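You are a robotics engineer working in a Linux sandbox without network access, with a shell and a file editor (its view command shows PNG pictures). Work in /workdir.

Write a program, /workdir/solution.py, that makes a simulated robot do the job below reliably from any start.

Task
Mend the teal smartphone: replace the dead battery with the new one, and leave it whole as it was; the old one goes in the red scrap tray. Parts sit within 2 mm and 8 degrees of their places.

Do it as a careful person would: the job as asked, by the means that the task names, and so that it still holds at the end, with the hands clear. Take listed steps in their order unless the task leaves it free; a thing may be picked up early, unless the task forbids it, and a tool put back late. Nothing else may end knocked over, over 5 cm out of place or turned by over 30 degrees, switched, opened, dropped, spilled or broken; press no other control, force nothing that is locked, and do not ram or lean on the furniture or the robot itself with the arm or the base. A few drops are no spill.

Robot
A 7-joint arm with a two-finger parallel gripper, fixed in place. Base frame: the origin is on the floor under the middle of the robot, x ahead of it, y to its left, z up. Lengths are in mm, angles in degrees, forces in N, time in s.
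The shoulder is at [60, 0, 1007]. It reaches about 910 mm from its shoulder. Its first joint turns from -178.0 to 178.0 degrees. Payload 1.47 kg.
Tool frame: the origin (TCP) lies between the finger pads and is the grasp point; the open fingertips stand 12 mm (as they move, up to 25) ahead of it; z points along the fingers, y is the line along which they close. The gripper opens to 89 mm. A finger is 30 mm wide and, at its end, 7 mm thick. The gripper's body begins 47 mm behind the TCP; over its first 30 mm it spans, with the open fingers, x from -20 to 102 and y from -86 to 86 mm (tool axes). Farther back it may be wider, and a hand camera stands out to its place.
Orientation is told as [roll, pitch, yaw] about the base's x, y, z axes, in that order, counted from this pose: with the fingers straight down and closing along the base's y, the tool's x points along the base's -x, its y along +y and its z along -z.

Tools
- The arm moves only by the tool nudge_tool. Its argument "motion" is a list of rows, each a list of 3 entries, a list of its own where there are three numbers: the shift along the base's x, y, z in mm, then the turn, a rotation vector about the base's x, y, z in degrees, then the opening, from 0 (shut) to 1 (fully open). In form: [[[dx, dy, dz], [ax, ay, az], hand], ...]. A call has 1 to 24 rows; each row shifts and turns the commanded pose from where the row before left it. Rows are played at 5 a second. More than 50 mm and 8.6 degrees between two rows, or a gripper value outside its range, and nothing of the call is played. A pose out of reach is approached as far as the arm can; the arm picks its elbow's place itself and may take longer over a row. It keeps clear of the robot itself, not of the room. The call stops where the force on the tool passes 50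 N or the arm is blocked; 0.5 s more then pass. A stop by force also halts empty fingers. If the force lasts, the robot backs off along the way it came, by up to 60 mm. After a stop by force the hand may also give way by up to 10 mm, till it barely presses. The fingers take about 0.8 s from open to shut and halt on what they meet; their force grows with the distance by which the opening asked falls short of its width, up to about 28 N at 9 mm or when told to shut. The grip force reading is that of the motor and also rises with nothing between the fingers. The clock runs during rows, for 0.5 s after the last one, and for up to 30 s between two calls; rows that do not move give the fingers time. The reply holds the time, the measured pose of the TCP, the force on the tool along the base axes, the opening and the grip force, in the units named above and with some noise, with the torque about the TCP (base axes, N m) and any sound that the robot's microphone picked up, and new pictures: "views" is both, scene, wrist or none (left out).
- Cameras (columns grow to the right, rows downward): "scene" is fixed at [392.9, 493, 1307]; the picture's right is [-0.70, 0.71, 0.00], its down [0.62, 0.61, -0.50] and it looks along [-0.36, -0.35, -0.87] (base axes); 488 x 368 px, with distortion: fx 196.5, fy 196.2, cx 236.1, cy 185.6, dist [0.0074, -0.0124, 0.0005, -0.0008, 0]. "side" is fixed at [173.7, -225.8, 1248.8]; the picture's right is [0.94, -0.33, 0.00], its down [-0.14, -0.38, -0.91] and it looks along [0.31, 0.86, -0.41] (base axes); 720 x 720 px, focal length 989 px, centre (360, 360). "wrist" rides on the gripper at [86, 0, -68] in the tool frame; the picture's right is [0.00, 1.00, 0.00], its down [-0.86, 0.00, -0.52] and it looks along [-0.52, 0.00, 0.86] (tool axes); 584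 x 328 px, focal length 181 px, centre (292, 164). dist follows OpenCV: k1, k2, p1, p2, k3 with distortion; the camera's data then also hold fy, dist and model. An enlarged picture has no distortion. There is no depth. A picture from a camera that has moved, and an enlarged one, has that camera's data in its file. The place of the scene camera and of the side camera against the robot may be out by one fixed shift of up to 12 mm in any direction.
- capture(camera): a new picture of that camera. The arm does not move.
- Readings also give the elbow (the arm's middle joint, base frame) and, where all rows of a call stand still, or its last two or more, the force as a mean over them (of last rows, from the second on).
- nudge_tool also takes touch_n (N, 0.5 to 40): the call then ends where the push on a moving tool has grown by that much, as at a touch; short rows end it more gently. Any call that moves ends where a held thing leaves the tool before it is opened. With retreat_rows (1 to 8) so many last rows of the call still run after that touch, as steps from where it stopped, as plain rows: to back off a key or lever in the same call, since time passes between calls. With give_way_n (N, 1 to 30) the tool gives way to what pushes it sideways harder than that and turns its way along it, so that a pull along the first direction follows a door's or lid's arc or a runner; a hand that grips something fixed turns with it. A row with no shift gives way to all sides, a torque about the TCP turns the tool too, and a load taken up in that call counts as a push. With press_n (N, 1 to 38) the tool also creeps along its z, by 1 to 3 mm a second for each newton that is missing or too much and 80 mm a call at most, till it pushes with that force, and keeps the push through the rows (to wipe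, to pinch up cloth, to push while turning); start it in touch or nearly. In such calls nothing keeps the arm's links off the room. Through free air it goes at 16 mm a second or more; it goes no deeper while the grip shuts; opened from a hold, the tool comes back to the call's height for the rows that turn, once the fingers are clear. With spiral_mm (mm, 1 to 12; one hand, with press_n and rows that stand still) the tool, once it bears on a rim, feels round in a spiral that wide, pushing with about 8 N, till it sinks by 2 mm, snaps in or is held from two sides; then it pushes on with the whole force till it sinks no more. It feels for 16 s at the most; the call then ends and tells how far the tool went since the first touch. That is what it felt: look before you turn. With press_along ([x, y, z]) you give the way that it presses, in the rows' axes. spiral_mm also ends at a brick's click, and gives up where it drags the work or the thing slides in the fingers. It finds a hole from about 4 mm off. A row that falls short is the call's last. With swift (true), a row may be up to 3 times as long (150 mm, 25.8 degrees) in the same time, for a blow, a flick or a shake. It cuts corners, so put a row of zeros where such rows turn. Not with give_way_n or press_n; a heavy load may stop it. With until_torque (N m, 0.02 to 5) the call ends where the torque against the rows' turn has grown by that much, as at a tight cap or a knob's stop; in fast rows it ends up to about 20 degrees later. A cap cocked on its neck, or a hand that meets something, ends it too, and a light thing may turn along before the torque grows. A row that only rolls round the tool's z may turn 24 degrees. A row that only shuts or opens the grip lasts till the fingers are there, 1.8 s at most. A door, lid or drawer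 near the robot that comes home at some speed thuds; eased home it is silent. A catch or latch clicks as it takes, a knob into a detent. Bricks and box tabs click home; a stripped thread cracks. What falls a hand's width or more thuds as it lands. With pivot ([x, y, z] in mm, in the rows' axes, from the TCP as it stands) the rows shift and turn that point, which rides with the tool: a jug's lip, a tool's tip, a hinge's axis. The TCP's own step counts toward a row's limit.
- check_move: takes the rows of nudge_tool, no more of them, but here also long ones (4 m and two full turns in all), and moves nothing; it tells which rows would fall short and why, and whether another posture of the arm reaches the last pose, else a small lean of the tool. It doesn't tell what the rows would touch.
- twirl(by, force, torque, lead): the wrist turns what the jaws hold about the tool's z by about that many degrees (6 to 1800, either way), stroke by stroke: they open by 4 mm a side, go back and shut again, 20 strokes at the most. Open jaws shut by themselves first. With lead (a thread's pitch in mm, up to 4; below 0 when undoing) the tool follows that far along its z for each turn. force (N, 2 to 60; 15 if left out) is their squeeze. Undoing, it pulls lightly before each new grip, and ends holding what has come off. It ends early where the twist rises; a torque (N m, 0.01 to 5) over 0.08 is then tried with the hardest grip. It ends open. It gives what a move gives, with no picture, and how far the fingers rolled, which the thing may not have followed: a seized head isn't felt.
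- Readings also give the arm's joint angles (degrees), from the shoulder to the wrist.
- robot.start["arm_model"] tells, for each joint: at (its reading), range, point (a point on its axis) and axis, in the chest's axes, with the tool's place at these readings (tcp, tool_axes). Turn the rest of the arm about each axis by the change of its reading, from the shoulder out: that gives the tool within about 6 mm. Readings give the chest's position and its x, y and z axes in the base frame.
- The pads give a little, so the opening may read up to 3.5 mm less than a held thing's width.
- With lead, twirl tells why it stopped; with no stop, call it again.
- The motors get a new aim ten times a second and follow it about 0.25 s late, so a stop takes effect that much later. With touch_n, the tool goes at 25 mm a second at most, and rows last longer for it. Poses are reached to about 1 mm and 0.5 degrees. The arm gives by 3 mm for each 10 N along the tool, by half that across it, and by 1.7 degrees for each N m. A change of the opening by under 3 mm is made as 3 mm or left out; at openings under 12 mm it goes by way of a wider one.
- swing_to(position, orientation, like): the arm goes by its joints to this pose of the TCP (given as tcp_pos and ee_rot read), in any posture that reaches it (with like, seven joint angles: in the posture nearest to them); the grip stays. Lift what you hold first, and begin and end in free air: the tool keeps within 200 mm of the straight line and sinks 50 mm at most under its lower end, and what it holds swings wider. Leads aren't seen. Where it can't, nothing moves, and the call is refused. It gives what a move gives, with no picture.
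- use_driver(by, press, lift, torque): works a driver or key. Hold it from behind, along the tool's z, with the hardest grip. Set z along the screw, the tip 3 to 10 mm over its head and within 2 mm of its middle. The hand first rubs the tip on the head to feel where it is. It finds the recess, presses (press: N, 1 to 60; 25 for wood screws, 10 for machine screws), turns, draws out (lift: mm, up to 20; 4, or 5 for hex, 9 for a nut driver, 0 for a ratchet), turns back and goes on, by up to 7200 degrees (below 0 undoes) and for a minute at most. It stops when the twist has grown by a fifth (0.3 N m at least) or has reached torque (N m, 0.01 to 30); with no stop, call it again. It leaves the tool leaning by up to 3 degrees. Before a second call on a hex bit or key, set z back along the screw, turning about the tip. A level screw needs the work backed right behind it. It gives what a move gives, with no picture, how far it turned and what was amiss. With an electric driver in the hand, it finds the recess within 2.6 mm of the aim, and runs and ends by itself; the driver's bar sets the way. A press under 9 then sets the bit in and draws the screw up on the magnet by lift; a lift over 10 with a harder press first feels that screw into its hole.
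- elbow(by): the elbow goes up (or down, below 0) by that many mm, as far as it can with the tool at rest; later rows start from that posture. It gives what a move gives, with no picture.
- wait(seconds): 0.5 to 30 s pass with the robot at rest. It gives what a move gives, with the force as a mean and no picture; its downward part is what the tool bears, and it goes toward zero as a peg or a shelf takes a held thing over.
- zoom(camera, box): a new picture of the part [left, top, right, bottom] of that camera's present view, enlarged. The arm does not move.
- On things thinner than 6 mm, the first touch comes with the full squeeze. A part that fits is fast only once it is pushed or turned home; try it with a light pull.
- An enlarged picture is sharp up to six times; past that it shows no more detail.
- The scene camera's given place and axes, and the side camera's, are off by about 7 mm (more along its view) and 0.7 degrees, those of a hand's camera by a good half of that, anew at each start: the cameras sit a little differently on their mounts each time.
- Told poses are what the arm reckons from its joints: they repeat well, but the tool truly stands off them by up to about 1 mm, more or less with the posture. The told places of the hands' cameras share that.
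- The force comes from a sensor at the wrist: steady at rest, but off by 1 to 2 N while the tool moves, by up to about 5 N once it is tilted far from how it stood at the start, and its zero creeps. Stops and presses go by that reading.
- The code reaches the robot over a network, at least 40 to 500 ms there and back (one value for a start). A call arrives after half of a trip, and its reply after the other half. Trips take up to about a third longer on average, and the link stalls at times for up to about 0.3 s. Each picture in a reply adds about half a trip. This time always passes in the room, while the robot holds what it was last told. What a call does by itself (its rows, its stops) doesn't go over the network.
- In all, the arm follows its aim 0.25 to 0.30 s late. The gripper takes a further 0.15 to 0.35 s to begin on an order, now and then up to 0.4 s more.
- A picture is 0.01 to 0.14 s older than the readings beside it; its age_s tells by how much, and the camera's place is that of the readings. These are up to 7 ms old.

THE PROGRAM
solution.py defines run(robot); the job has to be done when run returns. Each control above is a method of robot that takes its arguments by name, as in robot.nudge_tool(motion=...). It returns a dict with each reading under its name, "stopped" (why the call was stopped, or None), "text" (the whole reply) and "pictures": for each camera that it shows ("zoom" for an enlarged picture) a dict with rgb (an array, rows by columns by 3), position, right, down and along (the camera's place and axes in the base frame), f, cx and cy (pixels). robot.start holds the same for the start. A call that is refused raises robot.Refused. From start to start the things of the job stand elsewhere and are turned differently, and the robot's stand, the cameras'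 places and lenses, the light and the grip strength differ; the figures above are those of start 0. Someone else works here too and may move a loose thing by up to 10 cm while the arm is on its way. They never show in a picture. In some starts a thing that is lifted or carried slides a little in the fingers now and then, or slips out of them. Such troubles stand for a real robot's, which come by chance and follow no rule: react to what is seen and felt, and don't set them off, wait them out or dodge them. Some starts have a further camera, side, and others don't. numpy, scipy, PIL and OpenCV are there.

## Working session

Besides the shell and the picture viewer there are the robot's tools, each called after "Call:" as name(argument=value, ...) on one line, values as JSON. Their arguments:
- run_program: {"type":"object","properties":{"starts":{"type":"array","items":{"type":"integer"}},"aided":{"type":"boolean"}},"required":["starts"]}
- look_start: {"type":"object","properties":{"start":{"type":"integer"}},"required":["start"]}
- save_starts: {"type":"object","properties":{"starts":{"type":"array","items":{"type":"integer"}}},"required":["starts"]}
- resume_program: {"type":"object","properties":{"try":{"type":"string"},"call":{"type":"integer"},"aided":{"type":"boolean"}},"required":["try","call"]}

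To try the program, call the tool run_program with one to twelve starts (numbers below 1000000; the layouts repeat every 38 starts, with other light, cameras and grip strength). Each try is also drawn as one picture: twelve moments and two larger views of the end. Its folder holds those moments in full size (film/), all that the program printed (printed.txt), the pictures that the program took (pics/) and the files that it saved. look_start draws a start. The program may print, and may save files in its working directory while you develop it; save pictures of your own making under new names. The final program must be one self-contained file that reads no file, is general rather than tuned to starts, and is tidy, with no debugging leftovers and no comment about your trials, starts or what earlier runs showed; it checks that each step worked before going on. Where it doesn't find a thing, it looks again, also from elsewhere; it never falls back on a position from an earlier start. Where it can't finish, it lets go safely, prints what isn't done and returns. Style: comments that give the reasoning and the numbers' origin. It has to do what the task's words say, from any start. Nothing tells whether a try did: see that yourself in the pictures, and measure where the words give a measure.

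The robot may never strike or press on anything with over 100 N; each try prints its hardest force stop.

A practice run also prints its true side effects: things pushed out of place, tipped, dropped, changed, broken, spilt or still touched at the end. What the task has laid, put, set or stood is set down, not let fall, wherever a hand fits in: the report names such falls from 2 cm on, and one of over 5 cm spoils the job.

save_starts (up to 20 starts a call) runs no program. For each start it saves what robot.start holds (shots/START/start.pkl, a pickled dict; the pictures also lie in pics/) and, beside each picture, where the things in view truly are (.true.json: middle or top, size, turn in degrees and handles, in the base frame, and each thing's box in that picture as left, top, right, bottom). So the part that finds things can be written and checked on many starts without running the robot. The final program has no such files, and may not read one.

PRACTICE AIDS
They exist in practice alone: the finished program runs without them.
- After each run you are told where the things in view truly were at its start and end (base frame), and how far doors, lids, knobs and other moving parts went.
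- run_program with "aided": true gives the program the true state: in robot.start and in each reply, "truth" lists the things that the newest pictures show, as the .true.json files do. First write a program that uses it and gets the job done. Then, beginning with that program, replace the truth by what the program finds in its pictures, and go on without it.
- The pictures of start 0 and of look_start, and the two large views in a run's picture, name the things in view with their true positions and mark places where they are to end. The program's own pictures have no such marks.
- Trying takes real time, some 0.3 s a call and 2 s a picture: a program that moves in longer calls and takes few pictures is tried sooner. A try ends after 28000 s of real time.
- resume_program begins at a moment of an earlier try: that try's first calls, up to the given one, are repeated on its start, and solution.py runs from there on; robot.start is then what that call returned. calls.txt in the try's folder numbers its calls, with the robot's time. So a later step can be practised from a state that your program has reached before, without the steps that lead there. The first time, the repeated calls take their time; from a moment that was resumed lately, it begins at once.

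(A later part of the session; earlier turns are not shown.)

```bash
cd /workdir && wc -l src/*.py && cat dev/build.sh && cat -n src/50_job.py
```

```text
   91 src/10_geom.py
  186 src/20_parts.py
  207 src/30_vision.py
  224 src/40_arm.py
   64 src/45_holds.py
  660 src/50_job.py
 1432 total
#!/bin/sh
cd /workdir
cat src/*.py > solution.py
[ "$1" = final ] || cat dev/hooks.py >> solution.py
python3 -m py_compile solution.py
     1	# --------------------------------------------------------------------------
     2	# The job.
     3	# --------------------------------------------------------------------------
     4	
     5	HOVER = 50          # TCP over the phone's top when empty: even leaned fingers clear it by 20 mm
     6	HIGH = 140          # from there the camera sees half the mat, and the hand has room to swing
     7	CARRY = 5           # a carried part's underside over the phone's top: 44 mm over the mat
     8	BACK = 30           # parts are put no farther back than this, to keep the hand off the leaflet
     9	MAP_RADIUS = 280    # of the map around the phone; the mat is 510 mm wide
    10	MAP_CELL = 2
    11	TRIES = 8
    12	
    13	# Hand poses (see Job.beside) that show the whole mat, each past other sides of the things on it.
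    14	LOOKOUTS = [(70, 45, HIGH, 0), (170, -30, HIGH, 0), (30, -110, HIGH, 0), (130, 20, HIGH, -90)]
    15	
    16	# Where to aim, off the seat's middle, while a part does not go in.
    17	AIMS = [(0, 0, 0), (0, 0.8, 0), (0, -0.8, 0), (0.8, 0, 0), (-0.8, 0, 0)]
    18	
    19	
    20	class Job:
    21	    def __init__(self, robot):
    22	        self.robot = robot
    23	        self.arm = Arm(robot)
    24	        self.phone = None       # the phone's frame
    25	        self.tray = None
    26	        self.green = None       # a map of where the mat was seen bare
    27	        self.off_mat = None     # and of what lies beyond its border
    28	        self.places = {}        # where each part's upper side was last known to be
    29	        self.face_down = set()
    30	        self.hold = None        # how the held part was taken
    31	        self.grip = None        # its pose in the hand
    32	        self.failed = []        # hand poses at which taking it has not worked
    33	
    34	    @property
    35	    def top(self):
    36	        return self.phone[2, 3]
    37	
    38	    @property
    39	    def mat(self):
    40	        return self.top - PHONE_HEIGHT
    41	
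    42	    def seat(self, part):
    43	        return self.phone @ pose(part.seat)
    44	
    45	    def gate(self, part):
    46	        return self.seat(part) @ level(*part.gate)
    47	
    48	    def beside(self, x, y, z, yaw=0):
    49	        """A pose in the phone's frame, with x counted toward the robot."""
    50	        side = np.sign(apply(inv(self.phone), self.arm.shoulder)[0])
    51	        return self.phone @ level((side * x, y, z), yaw)
    52	
    53	    # ---- Getting to know the bench ----
    54	
    55	    def spot_phone(self):
    56	        """Looks for the phone from where the hand is. The leaflet's drawings have its colour,
    57	        but no mat around them and not its size, so each candidate's edges are checked."""
    58	        arm = self.arm
    59	        for rough in search(arm.wide_view(), PHONE, arm.shoulder, 850, [BENCH + PHONE_HEIGHT], 3):
    60	            view = arm.close_view(apply(rough, COVER.corners(30)))
    61	            heights = rough[2, 3] + np.arange(-60, 61, 20)
    62	            guesses = search(view, COVER, rough[:3, 3], 90, heights, 1)[:3]
    63	            T, share = recognise(view, COVER, guesses, (8, 8, 20, 0.5, 0.5, 5))
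    64	            if share > 0.6:
    65	                return flat(T)
    66	        return None
    67	
    68	    def find_phone(self):
    69	        arm = self.arm
    70	        arm.set_gap(FULL_GAP)
    71	        self.phone = self.spot_phone()
    72	        if self.phone is None:
    73	            # Look again toward what the fixed camera takes for the phone, then to either side.
    74	            scene = self.robot.capture(camera="scene")["pictures"]["scene"]
    75	            hints = search(View(scene, camera_pose(scene)), PHONE, arm.shoulder, 850,
    76	                           [BENCH + PHONE_HEIGHT], 1)
    77	            ahead = arm.bearing(hints[0] if hints else arm.hand)
    78	            for bearing in ahead + np.array([0, -15, 15, -35]):
    79	                point = apply(level(arm.shoulder, bearing), (400, 0, 0))
    80	                arm.go(level((*point[:2], arm.hand[2, 3]), yaw_of(arm.hand)))
    81	                self.phone = self.spot_phone()
    82	                if self.phone is not None:
    83	                    break
    84	            else:
    85	                raise Setback("the phone is not to be seen")
    86	        # Come in high, over the phone's lower end and the robot's side, away from the leaflet.
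    87	        arm.go(level((*self.beside(80, -40, 0)[:2, 3], arm.hand[2, 3]), yaw_of(arm.hand)))
    88	        # Most of the ring from 100 to 130 mm around the phone is bare mat.
    89	        points = grid(at_height(self.phone, self.mat), 130, 4)
    90	        rgb, seen = self.look_out(0).sample(points)
    91	        ring = seen & (np.linalg.norm(points - points.mean((0, 1)), axis=-1) > 100)
    92	        greener = rgb[..., 1] / (rgb[..., [0, 2]].mean(-1) + 1)
    93	        mat = ring & (greener > np.median(greener[ring]))
    94	        arm.gains = arm.gains * MAT_RGB / np.median(rgb[mat], axis=0)
    95	
    96	    def look_out(self, k):
    97	        """The view from one of the lookouts."""
    98	        self.lift_hand()
    99	        self.arm.go(self.beside(*LOOKOUTS[k]))
   100	        self.arm.untwist()
   101	        return self.arm.wide_view()
   102	
   103	    def lift_hand(self):
   104	        """Takes the empty hand up, sets it upright and opens its fingers out of the picture."""
   105	        arm = self.arm
   106	        arm.rise(self.top + HOVER)
   107	        if slope_of(arm.hand) > 5:
   108	            arm.go(flat(arm.hand))
   109	        if arm.gap < FULL_GAP - 3:
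   110	            arm.set_gap(FULL_GAP)
   111	
   112	    def calibrate(self):
   113	        """The camera sits several mm off its told place. Views of the cover with the hand
   114	        turned and shifted give all of that error but its height; a touch gives the height."""
   115	        arm, hands, seen = self.arm, [], []
   116	        for x, y, yaw in ((0, -45, 0), (0, 0, -45), (0, 0, 45), (25, 0, 0), (0, 0, 0)):
   117	            arm.go(self.beside(x, y, HOVER + 15, yaw))
   118	            view = arm.close_view(apply(self.phone, COVER.corners(14)))
   119	            guesses = search(view, COVER, self.phone[:3, 3], 25, self.top + np.array([-10, 0, 10]), 1)
   120	            T, share = recognise(view, COVER, guesses[:2], (8, 8, 15, 1, 1, 5))
   121	            if share > 0.65:
   122	                hands.append(arm.hand)
   123	                seen.append(inv(view.pose) @ fit(view, COVER.edges, T, ANYHOW, 1)[0])
   124	        if len(seen) < 4:
   125	            raise Setback("the cover is not to be made out from close by")
   126	        top = self.touch(self.phone, 25)
   127	
   128	        def misfit(x):
   129	            """Each view's disagreement with a camera and a phone pose, over its usual scatter."""
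   130	            camera, phone = arm.camera @ pose(x[:3], x[3:6]), level((*x[6:8], top), x[8])
   131	            errors = [numbers(inv(phone) @ hand @ camera @ T) for hand, T in zip(hands, seen)]
   132	            return np.r_[np.ravel(errors / np.array([0.2, 0.2, 0.3, 0.12, 0.25, 0.2])), x[3:6] / 0.5]
   133	
   134	        x = least_squares(misfit, np.r_[np.zeros(6), self.phone[:2, 3], yaw_of(self.phone)]).x
   135	        if abs(misfit(x)).max() > 15:       # 3 mm or 3 degrees: a fit has taken the wrong edges
   136	            raise Setback("the views of the cover disagree")
   137	        arm.camera, self.phone = arm.camera @ pose(x[:3], x[3:6]), level((*x[6:8], top), x[8])
   138	        self.places = {part: self.seat(part) for part in (COVER, COIL, BRACKET, DEAD_BATTERY)}
   139	
   140	    def touch(self, T, doubt):
   141	        """The height of the surface at a frame's origin, felt with the shut fingers."""
   142	        arm, reach = self.arm, finger_reach(0)
   143	        arm.go(at_height(T, max(T[2, 3] + reach + doubt, self.top + HOVER - 10)))
   144	        arm.set_gap(0)
   145	        arm.zero_force()
   146	        if not (arm.feel(shifted(T, (reach + 3) * UP), 2.5)
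   147	                or arm.feel(shifted(T, (reach - doubt) * UP), 1.5)):
   148	            raise Setback("there is nothing to be felt where the part should be")
   149	        return arm.hand[2, 3] - reach
   150	
   151	    # ---- Finding things ----
   152	
   153	    def hover(self, part, T, away_from=(0, 0, 0)):
   154	        """Takes the hand over a part as for the usual hold; turned or nearer where that is out
   155	        of reach, too close to the leaflet, or has the camera where it is not wanted."""
   156	        arm, hold = self.arm, usual_hold(part)
   157	        if abs(arm.joints[2]) > 35:         # the elbow has wandered; it is put right up there
   158	            self.look_out(0)
   159	        self.lift_hand()
   160	        inward = apply(spin(arm.bearing(T)), (-1, 0, 0))
   161	        for nearer, turn in product(range(0, 200, 20), (0, -90, 90, 180)):
   162	            hand = shifted(at_height(flat(T) @ spin(turn) @ hold.hand, self.top + HOVER), nearer * inward)
   163	            if self.clash(hand, hold.width, self.green) == 0 and math.dist((hand @ arm.camera)[:3, 3], away_from) > 60:
   164	                arm.go(hand)
   165	                return
   166	        raise Setback("the hand cannot get over it")
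   167	
   168	    def measure(self, part, look, guess):
   169	        """A part's exact pose near a close guess, seen with the arm as it is to take it."""
   170	        self.hover(part, guess)
   171	        view = self.arm.close_view(apply(guess, part.corners(14)))
   172	        return best(fit(view, look.edges, guess, RESTING, reach) for reach in (1.5, 4))
   173	
   174	    def merit(self, part, seen):
   175	        """What speaks for a sighting. Edges that only the part's other side has count as half
   176	        found. Slanted poses have more freedom to fit by chance; large turns are less likely."""
   177	        known = len(seen.look.edges) / max(len(look.edges) for look in part.looks)
   178	        turned = abs(wrap(yaw_of(seen.pose) - yaw_of(self.places.get(part, seen.pose)), seen.look.period))
   179	        return known * seen.share + (1 - known) / 2 - 0.05 * (seen.spread == ANYHOW) - turned / 3000
   180	
   181	    def sight(self, part, guess):
   182	        """Makes out a part near a guess, however it lies, from two sides. None if it is not there."""
   183	        merit = partial(self.merit, part)
   184	
   185	        def look(radius):
   186	            view = self.arm.close_view(apply(guess, part.corners(radius)))
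   187	            found = sightings(view, part, guess[:3, 3], radius, self.mat)
   188	            return view, [seen for seen in found if self.may_lie_at(part, seen.pose)]
   189	
   190	        for _ in range(3):          # until it is near the middle of the picture
   191	            self.hover(part, guess)
   192	            first, found = look(45)
   193	            aim, guess = guess, max(found, key=merit).pose if found else guess
   194	            if math.dist(aim[:2, 3], guess[:2, 3]) < 25:
   195	                break
   196	        self.hover(part, guess, away_from=first.eye)
   197	        second, more = look(25 if found else 45)        # glare may have hidden it from one side
   198	        found = [borne_out(seen, second) for seen in found] + [borne_out(seen, first) for seen in more]
   199	        return max(found, key=merit, default=None)
   200	
   201	    def may_lie_at(self, part, T):
   202	        """Rules out the leaflet's drawings, and what is under the mat's level or beyond the
   203	        hand's longest reach. The clamps' jaws and the bench's white edge look like the bracket."""
   204	        x, y, _ = apply(inv(self.phone), T[:3, 3])
   205	        if part is BRACKET and (abs(x) < 12 and 55 < abs(y) < 85 or self.off_mat[self.cell(x, y)]):
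   206	            return False
   207	        return y < LEAFLET + 20 and T[2, 3] > self.mat and self.arm.distance(T[:3, 3]) < REACH + 240
   208	
   209	    def candidates(self, part):
   210	        """Places to try: where it last was, then whatever looks like it from there and
   211	        from each lookout."""
   212	        views = (self.look_out(k) for k in range(len(LOOKOUTS)))
   213	        if part in self.places:
   214	            yield self.places[part]
   215	            views = chain([self.arm.wide_view()], views)
   216	        heights = self.mat + part.size[2] + np.array([0, 16, 32])
   217	        for view in views:
   218	            for look in part.looks:
   219	                found = search(view, look, self.phone[:3, 3], 330, heights, 4)
   220	                yield from [T for T in found if self.may_lie_at(part, T)][:4]
   221	
   222	    def hunt(self, part):
   223	        """The first clear sighting of a part; failing that, the best of all."""
   224	        tried, found = [], []
   225	        for guess in self.candidates(part):
   226	            if all(math.dist(guess[:2, 3], T[:2, 3]) > 20 for T in tried):
   227	                tried.append(guess)
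   228	                if seen := self.sight(part, guess):
   229	                    if seen.share > 0.68:
   230	                        return seen
   231	                    found.append(seen)
   232	        if best(found)[1] < 0.52:
   233	            raise Setback("it is not to be seen")
   234	        return best(found)
   235	
   236	    def locate(self, part):
   237	        """Finds a part: with one look if it is as it was left, or else by a hunt."""
   238	        last, share = self.places.get(part), 0
   239	        if last is not None and part not in self.arm.fallen:
   240	            T, share = self.measure(part, part.looks[part in self.face_down], last)
   241	        if share < 0.65:
   242	            T, _, look, *_ = self.hunt(part)
   243	            # A part that looks the same both ways round is taken to have turned the lesser way.
   244	            if last is not None and abs(wrap(yaw_of(T) - yaw_of(last))) > look.period / 2:
   245	                T = T @ spin(180)
   246	            if self.on_mat(part, T):
   247	                T = at_height(flat(T), self.mat + part.size[2])
   248	            T, _ = best([(T, 0.5), self.measure(part, look, T)])
   249	            (self.face_down.discard if look is part else self.face_down.add)(part)
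   250	            self.arm.fallen.discard(part)
   251	        self.places[part] = T
   252	        return T
   253	
   254	    def on_mat(self, part, T):
   255	        """With one edge on the lowest thing here, the foot plate, a part's middle is 4 mm higher."""
< truncated lines 269-401 >
...        return spot
   389	                if margin == 0 and clash < math.inf:
   390	                    cramped.append((spot, -clash))
   391	        if not cramped:
   392	            raise Setback("there is no free place on the mat")
   393	        return best(cramped)[0]
   394	
   395	    # ---- Handling ----
   396	
   397	    def straddle(self, part, hold, goal):
   398	        """Brings the open fingers down on either side of a part."""
   399	        arm, gap = self.arm, hold.width + 2 * FINGER_PLAY
   400	        out = unit(UP - goal[2, 0] * goal[:3, 0])       # upward, but with each finger in its plane
   401	        start = shifted(goal, (arm.hand - goal)[2, 3] / out[2] * out)
   402	        arm.set_gap(gap)
   403	        if hold.cost:                   # a large turn is made high up, with the hand upright
   404	            arm.go(flat(arm.hand))
   405	            arm.go(at_height(flat(start), self.top + HIGH))
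   406	            arm.untwist()
   407	            arm.go(flat(start))
   408	        arm.go(start)
   409	        above = shifted(goal, (part.depth + 3) * out)
   410	        if arm.feel(above, 5):
   411	            raise Setback("something is in the fingers' way")
   412	        arm.settle(above, (0.45, 0.45, 1))
   413	        if hold.cost:
   414	            # The height of a fallen part is less sure, so the fingers feel for the floor. They
   415	            # come back by what they lengthen as they close.
   416	            longer = finger_reach(hold.width) - finger_reach(gap)
   417	            arm.feel(shifted(goal, -(longer + 3) * out), 1.5)
   418	            arm.move(shifted(arm.hand, (longer + 0.6) * out))
   419	        elif not arm.feel(goal, 2) or arm.hand[2, 3] < goal[2, 3] + 1:
   420	            arm.settle(goal, (1, 1, 0.4))
   421	        if arm.hand[2, 3] > goal[2, 3] + part.depth - 1.5:
   422	            raise Setback("the fingers do not get down beside it")
   423	
   424	    def pinch(self, part, hold):
   425	        """Closes the fingers on a part and returns the width that they hold. They stop short
   426	        of it first: a finger caught behind a rib would pull on it with twice the grip force."""
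   427	        arm, before = self.arm, self.arm.force
   428	        arm.set_gap(hold.width + 1)
   429	        if np.linalg.norm(arm.force - before) < 12:
   430	            arm.set_gap(0)
   431	            # Taken lengthwise, a battery may have a finger on its tab or beside it.
   432	            for width in (hold.width, hold.width - part.tab * (hold.turn % 180 > 0)):
   433	                # A hold that reads narrow is on an edge only; it has to do if no better one is had.
   434	                if arm.fits(width) and (arm.gap > width - 1 or len(self.failed) > 2):
   435	                    return width
   436	        arm.set_gap(max(arm.gap, hold.width) + 2 * FINGER_PLAY)
   437	        raise Setback("the fingers do not close on it")
   438	
   439	    def take(self, part):
   440	        """Picks up a part that has just been located."""
   441	        arm, T, hold = self.arm, self.places[part], self.choose_hold(part)
   442	        self.failed.append(T @ hold.hand)
   443	        self.straddle(part, hold, T @ hold.hand)
   444	        width = self.pinch(part, hold)
   445	        T = T @ pose((0, (hold.width - width) / 2, 0))      # the jaws have centred it
   446	        arm.held, arm.width, self.hold, self.grip = part, width, hold, inv(arm.hand) @ T
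   447	        # Squeezing frees the clips, so it comes out with no pull to speak of.
   448	        if not arm.move(shifted(arm.hand, 9 * UP), 3, rest=0, touch_n=20):
   449	            arm.set_gap(hold.width + 2 * FINGER_PLAY)
   450	            raise Setback("it does not come away")
   451	        self.failed = []
   452	        if self.on_mat(part, T):
   453	            self.green |= self.area(T @ pose((0, part.tab / 2, 0)), part.size[0] + 8, part.size[1] + part.tab + 8)
   454	
   455	    def carry(self, part, T):
   456	        """Takes the held part over a place, no higher than it takes to pass over the phone."""
   457	        arm, goal = self.arm, T @ inv(self.grip)
   458	        way = [goal]
   459	        if self.hold.cost and abs(wrap(yaw_of(goal) - yaw_of(arm.hand))) > 25:
   460	            way = [flat(arm.hand), flat(goal), goal]
   461	        body = np.vstack([apply(self.grip, part.corners()), hand_points(arm.width)])
   462	        z = self.top + CARRY - min((body @ hand[2, :3]).min() for hand in [arm.hand] + way)
   463	        try:
   464	            arm.rise(z, 20)
   465	            for hand in way:
   466	                arm.go(at_height(hand, z), 25)
   467	        finally:
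   468	            self.places[part] = at_height(flat(arm.hand @ self.grip), self.mat + part.size[2])
   469	
   470	    def release(self):
   471	        self.arm.set_gap(self.arm.width + 2 * FINGER_PLAY)
   472	        self.arm.go(shifted(self.arm.hand, 12 * UP), 6)
   473	
   474	    def set_down(self, part, T):
   475	        """Lowers the held part until it touches, and lets go. If that is early, the place is
   476	        taken, unless the part has swung in the fingers and hangs lower than it is thought to."""
   477	        arm = self.arm
   478	        self.carry(part, T)
   479	        sure = self.hold.cost == 0 and self.see_grip(part)
   480	        goal = T @ inv(self.grip)
   481	        slow = shifted(goal, (3.5 if sure else 10) * UP)
   482	        if not arm.feel(slow, 5):
   483	            arm.feel(shifted(goal, -4 * UP), 1.5)
   484	        if sure and arm.hand[2, 3] > slow[2, 3]:
   485	            self.green &= np.linalg.norm(self.map_points() - T[:3, 3], axis=-1) > 25
   486	            raise Setback("the place is not free")
   487	        self.release()
   488	
   489	    def needs_turning(self, part):
   490	        return part in self.face_down and part is not DEAD_BATTERY      # scrap may lie either way up
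   491	
   492	    def put_aside(self, part):
   493	        """Lays the held part on a free place, turning it face up if it was taken for that."""
   494	        arm, tipping = self.arm, self.hold.cost < 0
   495	        at_release = tipped(part, self.hold) if tipping else np.eye(4)
   496	        then = tipping_holds(part)[0] if self.needs_turning(part) and not tipping else usual_hold(part)
   497	        here = arm.hand @ self.grip
   498	        leaving = self.hold.cost == 0 and math.dist(here[:3, 3], self.seat(part)[:3, 3]) < 25
   499	        spot = self.free_spot(part, self.gate(part) if leaving else here,
   500	                              [Hold(at_release @ self.hold.hand, arm.width), then])
   501	        if leaving:
   502	            self.carry(part, self.gate(part))
   503	        self.set_down(part, spot @ at_release)
   504	        self.places[part] = spot
   505	        if tipping:
   506	            arm.fallen.add(part)
   507	        if not self.on_mat(part, self.locate(part)):
   508	            raise Setback("it does not lie flat on the mat")
   509	
   510	    def fetch(self, part):
   511	        """Gets a part that has just been located into the usual hold, face up. One that
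   512	        lies too awkwardly for that is first laid out afresh."""
   513	        for _ in range(4):
   514	            self.take(part)
   515	            if self.hold.cost == 0 and not self.needs_turning(part):
   516	                return
   517	            self.put_aside(part)
   518	        raise Setback("it cannot be got into the usual hold")
   519	
   520	    # ---- The steps. Each begins with empty fingers, from whatever an earlier try has left. ----
   521	
   522	    def park(self, part):
   523	        self.survey()
   524	        if not self.on_mat(part, self.locate(part)) or self.choose_hold(part).cost:
   525	            self.take(part)
   526	            self.put_aside(part)
   527	
   528	    def in_tray(self, part):
   529	        """Whether all of a part is inside the tray and under its rim, as both are seen now."""
   530	        if not (self.survey() or self.see_tray(self.look_out(3))):
   531	            raise Setback("the tray is not to be seen")
   532	        corners = apply(inv(self.tray) @ self.locate(part), part.corners())
   533	        return (abs(corners[:, :2]) < np.divide(TRAY.size[:2], 2)).all() and corners[:, 2].max() < -5
   534	
   535	    def tray_spot(self, part):
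   536	        """The held part in the tray's middle: square to it and across the phone, which keeps
   537	        the camera off the leaflet, or else turned to where the hand has most room."""
   538	        yaw = yaw_of(self.phone) - 90 + wrap(yaw_of(self.tray) - yaw_of(self.phone), 90)
   539	        middle = level((*self.tray[:2, 3], self.mat + TRAY_FLOOR + part.size[2]), yaw)
   540	        spots = [middle @ spin(turn) @ pose((0, -part.tab / 2, 0)) for turn in sorted(range(-180, 180, 15), key=abs)]
   541	        return min(spots, key=lambda T: self.clash(T @ self.hold.hand, self.hold.width, self.green))
   542	
   543	    def scrap(self, part):
   544	        """Lays a part in the tray, unless it is there already."""
   545	        if self.in_tray(part):
   546	            return
   547	        self.fetch(part)
   548	        for _ in range(4):          # the tray may be moved while the hand is on its way
   549	            aim = self.tray
   550	            self.carry(part, self.tray_spot(part))
   551	            if self.see_tray(self.arm.wide_view()) and math.dist(self.tray[:2, 3], aim[:2, 3]) < 10:
   552	                break
   553	        else:
   554	            raise Setback("the tray is not under the hand")
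   555	        spot = self.tray_spot(part)
   556	        self.set_down(part, spot)
   557	        self.places[part] = spot
   558	        if not self.in_tray(part):
   559	            raise Setback("it is not in the tray")
   560	
   561	    def install(self, part):
   562	        self.survey()
   563	        self.locate(part)
   564	        self.fetch(part)
   565	        self.carry(part, self.gate(part))
   566	        if not any(self.insert(part, aim) for aim in AIMS):
   567	            raise Setback("it does not go down into its seat")
   568	        self.places[part] = self.seat(part)
   569	        self.release()
   570	        self.check_seat(part)
   571	
   572	    def insert(self, part, aim):
   573	        """Lowers the held part into its seat and pushes it home; False if it stays high."""
   574	        arm = self.arm
   575	        # Right over its seat the cover would hide the board.
   576	        self.carry(part, self.seat(part) @ pose((0, -42 if part is COVER else 0, 0)))
   577	        seat = self.see_board() @ pose(part.seat)
   578	        if part is COVER:
   579	            self.carry(part, seat)
   580	        if not self.see_grip(part):
   581	            raise Setback("it is not to be made out in the fingers")
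   582	        # The fingertips have 1.2 mm to the floor; a swing of 4 degrees takes 1 mm of that.
   583	        off = self.hold.hand @ self.grip
   584	        if abs(off[1, 3]) > part.room or off[2, 3] > 1 or np.linalg.norm(turn_of(off)) > 4:
   585	            raise Setback("it sits askew in the fingers")
   586	        goal = seat @ pose(aim) @ inv(self.grip)
   587	        above = shifted(goal, (part.size[2] + 1.5) * UP)
   588	        arm.feel(above, 3)
   589	        arm.settle(above, (0.3, 0.3, 1))
   590	        arm.zero_force()
   591	        arm.feel(shifted(goal, 1.5 * UP), 1)
   592	        return self.press_home(part, goal[2, 3])
   593	
   594	    def press_home(self, part, z):
   595	        """Pushes on a part that is home with the TCP at that height. Before its clips catch,
   596	        it stands up to 1.6 mm high; if it is well above that, it is on a rim and is not forced."""
   597	        highest = z + (2.6 if part.snap else 1.2)
   598	        height = self.arm.push(part.snap or SLIDING_FORCE, z - 2, highest)
   599	        return self.arm.snapped or height < highest
   600	
   601	    def check_seat(self, part):
   602	        """Sees that the part is in its place, and feels that it is all the way down."""
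   603	        T = self.locate(part)
   604	        seat = self.seat(part) if part is COVER else self.see_board() @ pose(part.seat)
   605	        off = inv(seat) @ T
   606	        if np.linalg.norm(off[:2, 3]) > 1.6 or abs(wrap(yaw_of(off), part.period)) > 3:
   607	            raise Setback("it is not in its seat")
   608	        limit = self.seat(part)[2, 3] + 0.8
   609	        if self.touch(seat, 5) > limit:
   610	            self.press_home(part, seat[2, 3] + finger_reach(0))
   611	            if self.touch(seat, 5) > limit:
   612	                raise Setback("it stands proud of its seat")
   613	
   614	    def persist(self, what, step, *parts):
   615	        """Does a step, trying again after a setback. False if no try works."""
   616	        for _ in range(TRIES):
   617	            try:
   618	                if self.arm.held:
   619	                    self.put_aside(self.arm.held)
   620	                step(*parts)
   621	                print("Done:", what)
   622	                return True
   623	            except (Setback, self.robot.Refused) as setback:
   624	                print(f"Setback ({what}): {setback}")
   625	        return False
   626	
   627	    def stand_clear(self):
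   628	        if self.phone is not None:
   629	            self.arm.rise(self.top + HIGH)
   630	
   631	    def let_go(self):
   632	        """The last resort for a part that cannot be put aside: it is lowered where it is."""
   633	        self.arm.feel(shifted(self.arm.hand, -80 * UP), 2)
   634	        self.arm.set_gap(FULL_GAP)
   635	        self.stand_clear()
   636	
   637	
   638	def run(robot):
   639	    job = Job(robot)
   640	    # The leaflet's order.
   641	    steps = [
   642	        ("find the phone", job.find_phone),
   643	        ("calibrate the hand camera", job.calibrate),
   644	        ("take off the cover", job.park, COVER),
   645	        ("take out the coil plate", job.park, COIL),
   646	        ("take out the connector bracket", job.park, BRACKET),
   647	        ("put the dead battery in the scrap tray", job.scrap, DEAD_BATTERY),
   648	        ("fit the new battery", job.install, NEW_BATTERY),
   649	        ("refit the connector bracket", job.install, BRACKET),
   650	        ("refit the coil plate", job.install, COIL),
   651	        ("refit the cover", job.install, COVER),
   652	        ("see that the dead battery is still in the tray", job.scrap, DEAD_BATTERY),
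   653	    ]
   654	    for k, step in enumerate(steps):
   655	        if not job.persist(*step):
   656	            print("Not done:", "; ".join(what for what, *_ in steps[k:]))
   657	            break
   658	    if not job.persist("stand clear", job.stand_clear) and job.arm.held:
   659	        with suppress(Setback, robot.Refused):
   660	            job.let_go()
```

```bash
cd /workdir && sed -n 250,395p src/50_job.py | cat -n | sed 's/^ *\([0-9]*\)/\1/' 
```

```text
1	            self.arm.fallen.discard(part)
2	        self.places[part] = T
3	        return T
4	
5	    def on_mat(self, part, T):
6	        """With one edge on the lowest thing here, the foot plate, a part's middle is 4 mm higher."""
7	        return T[2, 3] < self.mat + part.size[2] + 2.5 and slope_of(T) < 6
8	
9	    def see_tray(self, view):
10	        """Notes where the tray is, if over half of its rim shows."""
11	        guesses = search(view, TRAY, self.phone[:3, 3], 330, [self.mat + TRAY.size[2]], 2)
12	        T, share = recognise(view, TRAY, guesses + [self.tray] * (self.tray is not None), RESTING)
13	        if share > 0.55:
14	            self.tray = T
15	        return share > 0.55
16	
17	    def see_board(self):
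18	        """The phone's frame as seen now: the arm's reckoning varies by up to 1 mm with its posture."""
19	        view = self.arm.close_view(apply(self.phone, [(x, y, -4) for x in (-30, 30) for y in (30, 60)]))
20	        T, share = fit(view, BOARD, self.phone, BOLTED, 1.5)
21	        return T if share > 0.4 else self.phone
22	
23	    def see_grip(self, part):
24	        """Measures how the part sits in the fingers, where it may have slid or swung."""
25	        expected = self.arm.hand @ self.grip
26	        view = self.arm.close_view(apply(expected, part.corners(6)))
27	        T, share = fit(view, part.edges, expected, HELD, 1.5)
28	        slides = [pose((0, y, z), (swing, 0, 0))
29	                  for y in (-5, 0, 5) for z in (0, -2.5) for swing in (-14, -7, 0, 7, 14)]
30	        other, better = best(fit(view, part.edges, expected @ s, HELD, 3) for s in slides if share < 0.8)
31	        if better > share + 0.2:
32	            T, share = other, better
33	        if share > 0.4:
34	            self.grip = inv(self.arm.hand) @ T
35	        return share > 0.4
36	
37	    # ---- Room for the parts and the hand ----
38	
39	    def map_points(self):
40	        return grid(at_height(self.phone, self.mat), MAP_RADIUS, MAP_CELL)
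41	
42	    @staticmethod
43	    def cell(x, y):
44	        """The map's index for a point in the phone's frame."""
45	        inside = np.clip([y, x], -MAP_RADIUS, MAP_RADIUS)
46	        return tuple(np.round((inside + MAP_RADIUS) / MAP_CELL).astype(int))
47	
48	    def bare_mat(self, view):
49	        return ndimage.median_filter(view.colour_maps(self.map_points())["mat"], 3) > 0
50	
51	    def survey(self):
52	        """Maps the mat: what one view finds hidden behind a thing, another shows.
53	        True if the tray was seen too."""
54	        views = [self.look_out(k) for k in range(3)]
55	        self.green = np.any([self.bare_mat(view) for view in views], axis=0)
56	        # The floor may look green too; the mat is the green that adjoins the fixture.
57	        labels, _ = ndimage.label(self.green | self.area(self.phone, *np.add(FIXTURE[0][:2], 30)))
58	        mat = np.uint8(labels == labels[self.cell(0, 0)])
59	        whole = cv2.fillConvexPoly(0 * mat, cv2.convexHull(cv2.findNonZero(mat)), 1)
60	        self.off_mat = ~ndimage.binary_erosion(whole, iterations=2)
61	        return any(self.see_tray(view) for view in views)
62	
63	    def area(self, T, width, length):
64	        """The map's cells under a rectangle around a frame's origin."""
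65	        return (abs(apply(inv(T), self.map_points())[..., :2]) < (width / 2, length / 2)).all(-1)
66	
67	    def clash(self, hand, width, bare):
68	        """How badly the open hand would meet things at a pose: 0 if not at all, about 4
69	        with a fingertip's corner on something, 30 with a whole fingertip."""
70	        if not self.arm.reaches(hand):
71	            return math.inf
72	        points = apply(hand, hand_points(width + 2 * FINGER_PLAY))
73	        x, y, _ = apply(inv(self.phone), points).T
74	        ground = np.where(bare[self.cell(x, y)], 0, CLUTTER)
75	        if self.tray is not None:
76	            outside = (abs(apply(inv(self.tray), points)[:, :2]) - np.divide(TRAY.size[:2], 2)).max(1)
77	            ground = np.select([outside < -5, outside < 1], [TRAY_FLOOR, TRAY.size[2]], ground)
78	        for w, l, h in FIXTURE:
79	            ground[(abs(x) < w / 2 + 0.5) & (abs(y) < l / 2 + 0.5)] = h
80	        ground = np.maximum(ground, (y - LEAFLET) / 0.7)
81	        depth = np.maximum(self.mat + ground - points[:, 2], 0)
82	        return min(depth.max(), 3) + np.sum(depth ** 2) / 50
83	
84	    def choose_hold(self, part):
85	        """The hold with the most room on a part that has just been located."""
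86	        T, upset = self.places[part], self.needs_turning(part)
87	        off = inv(self.seat(part)) @ T
88	        if np.linalg.norm(off[:3, 3]) < 3 and slope_of(off) < 3 and not upset:
89	            return usual_hold(part)
90	        bare = self.green | self.off_mat | self.bare_mat(self.arm.wide_view())
91	
92	        def cost(hold):
93	            hand = T @ hold.hand
94	            askew = (hand[2, 0] / 0.2) ** 2         # with one finger lower, that one meets the floor
95	            again = sum(12 * math.exp(-unlike(hand, other) / 12) for other in self.failed)
96	            way = slope_of(hand) / 45 + abs(self.arm.last_joint(hand) - self.arm.joints[6]) / 200
97	            return hold.cost + self.clash(hand, hold.width, bare) + askew + again + way
98	
99	        hold = min(all_holds(part) + tipping_holds(part) * upset, key=cost)
100	        if math.isinf(cost(hold)):
101	            raise Setback("it is out of reach")
102	        return hold
103	
104	    def open_mat(self, part):
105	        """Two maps: where the part may lie, and where the fingers may stand. They may also
106	        stand beyond the mat's border, and in the room kept for taking the other parts again."""
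107	        for_part, for_fingers = self.green & ~self.off_mat, self.green | self.off_mat
108	        for other, T in self.places.items():
109	            if other is not part:
110	                for_fingers &= ~self.area(T, *other.size[:2])
111	                for_part &= for_fingers & ~self.area(T, other.size[0] + 2 * FINGER_ROOM, 2 * FINGER_HALF_WIDTH)
112	        return for_part & ~self.area(self.phone, *FIXTURE[0][:2]), for_fingers
113	
114	    def spots(self, part, near, holds, free):
115	        """The poses, nearest first, at which a part lies within the free area and the holds
116	        are well within reach. Those toward the leaflet count as farther."""
117	        points, (w, l, h) = self.map_points()[::2, ::2], part.size
118	        back = np.maximum(apply(inv(self.phone), points)[..., 1] - BACK, 0)
119	        found = []
120	        for yaw in range(0, 360, 15):
121	            shape = stamp(0, part.tab / 2, w, l + part.tab, yaw + 180, 72, MAP_CELL)
122	            fits = signal.fftconvolve(~free, shape, "same")[::2, ::2] < 0.5
123	            heading = yaw_of(self.phone) + yaw
124	            for hold in holds:
125	                fits &= self.arm.distance(points + apply(spin(heading) @ hold.hand, WRIST * UP)) < REACH - 12
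126	            cost = np.linalg.norm(points - near[:3, 3], axis=-1) + abs(wrap(heading - yaw_of(near))) / 3 + 3 * back
127	            found += zip(cost[fits], points[fits] + h * UP, repeat(heading))
128	        return (level(point, heading) for _, point, heading in sorted(found, key=lambda f: f[0]))
129	
130	    def free_spot(self, part, near, holds):
131	        """A place to lay a part, near a pose and with room for these holds. The margin
132	        around it is cut where room is short; in the end the least cramped place has to do."""
133	        maps, cramped = self.open_mat(part), []
134	        for margin in (20, 12, 6, 3, 0):
135	            for_part, for_fingers = (ndimage.distance_transform_edt(m) * MAP_CELL > margin for m in maps)
136	            for spot in self.spots(part, near, holds, for_part):
137	                clash = sum(self.clash(spot @ hold.hand, hold.width, for_fingers) for hold in holds)
138	                if clash == 0:
139	                    return spot
140	                if margin == 0 and clash < math.inf:
141	                    cramped.append((spot, -clash))
142	        if not cramped:
143	            raise Setback("there is no free place on the mat")
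144	        return best(cramped)[0]
145	
146	    # ---- Handling ----
```

```bash
cd /workdir && cat src/10_geom.py src/20_parts.py
```

```text
"""Replaces the battery of the teal smartphone.

The leaflet's order: cover, coil plate and connector bracket come off and are laid on the
mat; the dead battery goes to the scrap tray; the new one goes in; the three parts go back.

The fits leave under a millimetre, so all work is done by the hand camera, calibrated on
the phone itself, and by touch. A part and its seat are measured with that same camera just
before they are joined, which cancels most of its error. Every step ends with a check, and
starts afresh from what it sees if a part has slipped or been moved.
"""

import math
from contextlib import suppress
from dataclasses import dataclass, replace
from functools import cached_property, lru_cache, partial
from itertools import chain, product, repeat
from typing import NamedTuple

import cv2
import numpy as np
from scipy import ndimage, signal
from scipy.optimize import least_squares
from scipy.spatial.transform import Rotation

# --------------------------------------------------------------------------
# Frames. A pose is a 4 x 4 matrix in mm; angles are in degrees.
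# --------------------------------------------------------------------------

UP = np.array([0.0, 0.0, 1.0])


def pose(shift=(0, 0, 0), turn=(0, 0, 0)):
    """The pose with this origin and this rotation vector."""
    T = np.eye(4)
    T[:3, :3] = Rotation.from_rotvec(np.asarray(turn, float), degrees=True).as_matrix()
    T[:3, 3] = shift
    return T


def level(point, yaw):
    return pose(point, (0, 0, yaw))


def spin(yaw):
    return level((0, 0, 0), yaw)


def inv(T):
    return np.linalg.inv(T)


def apply(T, points):
    return np.asarray(points, float) @ T[:3, :3].T + T[:3, 3]


def turn_of(T):
    return Rotation.from_matrix(T[:3, :3]).as_rotvec(degrees=True)


def numbers(T):
    return np.r_[T[:3, 3], turn_of(T)]


def yaw_of(T):
    return math.degrees(math.atan2(T[1, 0], T[0, 0]))


def slope_of(T):
    return math.degrees(math.acos(np.clip(T[2, 2], -1, 1)))


def flat(T):
    return level(T[:3, 3], yaw_of(T))


def shifted(T, by):
    return pose(by) @ T


def at_height(T, z):
    return shifted(T, (z - T[2, 3]) * UP)


def wrap(angle, period=360.0):
    return (angle + period / 2) % period - period / 2


def unit(v):
    return v / np.linalg.norm(v, axis=-1, keepdims=True)


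# --------------------------------------------------------------------------
# The things of the job. Each has its origin in the middle of its top face, y
# toward the phone's camera end, z up. All sizes were measured on the parts, in
# close pictures from several sides and by touch.
# --------------------------------------------------------------------------

MAT_RGB = np.array([100.0, 130.0, 108.0])   # pictures are balanced so that the mat reads this

# For finding things roughly: hue and its tolerance, range of saturation, least brightness.
# Glare adds white, which lowers the saturation but keeps the hue.
COLOURS = {
    "mat": (137, 25, 0.10, 0.40, 0),
    "teal": (183, 18, 0.17, 1, 0),
    "blue": (222, 16, 0.25, 1, 0),
    "orange": (25, 9, 0.30, 1, 0),
    "red": (2, 11, 0.35, 1, 0),
    "grey": (0, 180, 0, 0.14, 0),
    "steel": (0, 180, 0, 0.16, 78),     # the dark grey plastics mostly read less
}

# For finding edges exactly: mixes of R, G and B that are higher inside a shape than outside.
COOL = (-1, 0, 1)           # teal or blue against anything else
WARM = (1, -0.5, -0.5)      # red against anything else
METAL = (1, -1, 0.3)        # any grey against green; the mat reads 0 in light and shade alike
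GREEN = (-1, 1, 0)
DARK = (-0.6, -0.4, 0)
AMBER = (0.3, 0.7, -1)      # orange, against the red tray too
RED = (1, -0.3, 0)          # red, white or copper (even in glare) against dark grey or blue
LIGHT = (0.5, 0.5, 0.5)     # plain brightness


def rectangle(centre, width, length, mix, wall=0.0, fillet=0.0, corner=1.5):
    """Edge points on a level rectangle, each as x, y, z, outward x and y, height of the
    wall under it, radius of its fillet, colour mix. Corners are left out. The number of
    points grows with the root of a side's length, so that short edges keep their say."""
    rows = []
    for nx, ny in ((-1, 0), (1, 0), (0, 1), (0, -1)):
        half = (length if nx else width) / 2 - corner
        for s in np.linspace(-half, half, round(3 * math.sqrt(half))):
            point = np.add(centre, (nx * width / 2 + s * ny, ny * length / 2 + s * nx, 0))
            rows.append([*point, nx, ny, wall, fillet, *mix])
    return np.array(rows)


def circle(centre, radius, mix):
    """Edge points on a level circle, in the same form."""
    angles = np.linspace(0, 2 * np.pi, round(9 * math.sqrt(radius)), endpoint=False)
    return np.array([[*np.add(centre, (radius * c, radius * s, 0)), c, s, 0, 0, *mix]
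                     for c, s in zip(np.cos(angles), np.sin(angles))])


@dataclass(eq=False)
class Thing:
    """A thing's size and look, and how it is handled. The weights of its patches are such
    that the right colours score about 1 and any one plain colour about 0."""

    name: str
    size: tuple                 # width (the jaws take it across this), length, height
    outline: np.ndarray         # edges that show whichever side is up
    patches: list               # colour, x, y, width, length, weight: its rough look from above
    marks: tuple = ()           # edges that show only with its face up
    back: dict = None           # the fields that differ when it lies face down
    period: int = 360           # it looks the same when turned by this
    tab: float = 0              # how far a tab stands out at its end
    seat: tuple = (0, 0, 0)     # its origin in the phone's frame
    gate: tuple = ((0, 0, 0), 0)    # shift and yaw from its seat by which it leaves and comes back
    depth: float = 0            # fingertips go this far below its top, 1.2 mm short of the floor
    lean: float = 0             # of the hand, about the jaws' line
    room: float = 0             # how far along it the fingers may sit off the middle in the phone
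    snap: float = 0             # the most it is pushed to make its clips catch; 0: it has none

    @property
    def edges(self):
        return np.vstack([self.outline, *self.marks])

    @cached_property
    def looks(self):
        """The thing face up and face down; in the latter its back is taken for its top."""
        return self, replace(self, **self.back)

    def corners(self, margin=0.0):
        """Of the box around it, tab included."""
        w, l, h = self.size
        return np.array(list(product((-w / 2 - margin, w / 2 + margin),
                                     (-l / 2 - margin, l / 2 + self.tab + margin), (0, -h))))


def plain(colour, width, length):
    """Patches for a rectangle of one colour with none of that colour around it."""
    whole = (width + 20) * (length + 20)
    weight = 1 / (1 - width * length / whole)
    return [(colour, 0, 0, width, length, weight),
            (colour, 0, 0, width + 20, length + 20, -weight)]


def battery_tab(side):
    """The orange tab as seen from the battery's face (1) or its back (-1)."""
    edges = rectangle((5.95 * side, 35.6, min(side, 0)), 10, 13.2, AMBER, corner=1)
    return edges[edges[:, 4] > -1]          # its near end runs into the cell


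def bracket_back():
    """The bracket from below: a thin plate with a foot at each end. The steps from foot to
    plate are all that tells this side from the other, so they count twice."""
    plate = rectangle((0, 0, -3.3), 28, 11.95, METAL, corner=1)
    feet = np.vstack([rectangle((x, 0, 0), 4, 11.95, METAL, corner=1) for x in (-15.85, 15.85)])
    steps = feet[:, 0] * feet[:, 3] < 0
    feet[steps, 7:] = LIGHT
    return np.vstack([plate[plate[:, 4] != 0], feet, feet[steps]])


# The phone's frame is that of its seated cover. The cover passes the phone's edge end first:
# should it slip there, it is least likely to roll over. Push fits need up to 30 N.
COVER = Thing(
    "cover", (59, 124, 8),
    rectangle((0, 0, 0), 59, 124, COOL, wall=8, fillet=0.1, corner=10),
    [("teal", 0, 0, 59, 124, 2), ("teal", 0, 0, 85, 150, -1.7),
     ("teal", -15, 47.7, 12, 12, -0.2), ("teal", 15, -47.7, 12, 12, 0.2)],
    marks=(circle((-15.1, 47.66, 0.15), 6.63, METAL), circle((-15.1, 47.66, 0.15), 4.89, DARK),
           circle((-3.06, 47.68, 0), 2.12, METAL)),
    back=dict(patches=plain("teal", 59, 124), marks=(), period=180),
    gate=((0, -140, 0), 0), depth=6.5, room=15, snap=36)

# The closed phone from afar: the cover, with mat around it.
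PHONE = replace(COVER, patches=COVER.patches + [("mat", 0, 0, 170, 230, 0.8)])

COIL = Thing(
    "coil plate", (48, 50, 6),
    rectangle((0, 0, 0), 48, 50, DARK, wall=1.2, corner=2),
    [("orange", 0, 0, 34, 34, 1.6), ("orange", 0, 0, 13, 13, -0.5),
     ("orange", 0, 0, 60, 60, -0.9), ("mat", 0, 0, 48, 50, -1)],
    marks=(circle((0, 0, 0), 20.05, RED), circle((0, 0, 0), 8.84, np.negative(RED))),
    back=dict(patches=plain("grey", 48, 50), marks=()),
    period=180, seat=(0, -12.6, -1.9), depth=4.8, room=8)

# Upright fingers (30 mm wide) would stand on the battery and the camera module. Leaned by
# 30 degrees, only a corner of each goes down, into the 6 mm gap between the bracket's ribs.
# It passes the phone's edge broadside, so that it overhangs the edge for the shortest way.
BRACKET = Thing(
    "connector bracket", (36, 12, 4.5),
    rectangle((0, 0, 0), 35.7, 11.95, METAL, corner=1),
    [("steel", 0, 0, 36, 12, 1.5), ("steel", 0, 0, 50, 26, -1.5)],
    back=dict(outline=bracket_back()),
    period=180, seat=(0, 26.5, -1.8), gate=((0, 0, 0), -90),
    depth=3.4, lean=30, room=1.2, snap=26)

TAB_ON_FACE, TAB_ON_BACK = (("orange", x, 35.6, 10, 13, 0.3) for x in (6, -6))

DEAD_BATTERY = Thing(
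    "dead battery", (42, 58, 4.6),
    rectangle((0, 0, 0), 42, 58, DARK, wall=4.6, fillet=0.75, corner=8),
    [TAB_ON_FACE, ("red", 0, -9.55, 30, 12, 0.7), ("red", 0, 0, 42, 58, -0.5),
     ("grey", 0, 0, 42, 58, 0.45), ("grey", 0, -9.55, 30, 12, -0.3), ("blue", 0, 0, 42, 58, -1)],
    marks=(battery_tab(1), rectangle((0, -9.55, 0), 30.6, 12.1, RED, corner=1)),
    back=dict(patches=[*plain("grey", 42, 58), TAB_ON_BACK, ("blue", 0, 0, 42, 58, -1)],
              marks=(battery_tab(-1),)),
    tab=13.2, seat=(0, -12.6, -3.6), depth=3.3, room=3.5)

NEW_BATTERY = replace(
    DEAD_BATTERY, name="new battery",
    outline=rectangle((0, 0, 0), 42, 58, COOL, wall=4.6, fillet=0.75, corner=2),
    patches=[TAB_ON_FACE, ("blue", 0, 0, 42, 58, 1.7), ("blue", 0, 0, 62, 78, -1.4)],
    marks=(battery_tab(1), rectangle((0, -15.75, 0), 26.85, 10.8, RED, corner=1)),
    back=dict(patches=[*plain("blue", 42, 58), TAB_ON_BACK], marks=(battery_tab(-1),)))

TRAY = Thing(
    "scrap tray", (120, 110, 25),
    rectangle((0, 0, 0), 120, 110, WARM, wall=14, fillet=1, corner=15),
    [("red", 0, 0, 120, 110, 2.3), ("red", 0, 0, 160, 150, -2.3)],
    period=180)

# What stays in the open phone, in the phone's frame: camera module, lens, shield, board edges.
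BOARD = np.vstack([
    rectangle((-15, 47.5, -2.1), 13, 13, METAL), circle((-15, 47.5, -1.44), 3.98, DARK),
    rectangle((11.57, 46.96, -4.64), 19, 13, METAL),
    [row for row in rectangle((0, 40, -6.1), 50, 36, GREEN) if row[3]]])

BENCH = 740                 # a usual bench height; only a first guess for the search
PHONE_HEIGHT = 39           # of the cover's top over the mat, in its fixture
# Width, length and height of the fixture's foot plate, the open phone, and the clamps.
FIXTURE = [(96, 170, 8), (62, 126, 31), (42, 184, 31)]
TRAY_FLOOR = 4              # over the mat
CLUTTER = 10                # the parts and the battery rest are about this high
LEAFLET = 115               # it stands over 20 mm farther back than this y, and leans 7 mm in 10
```

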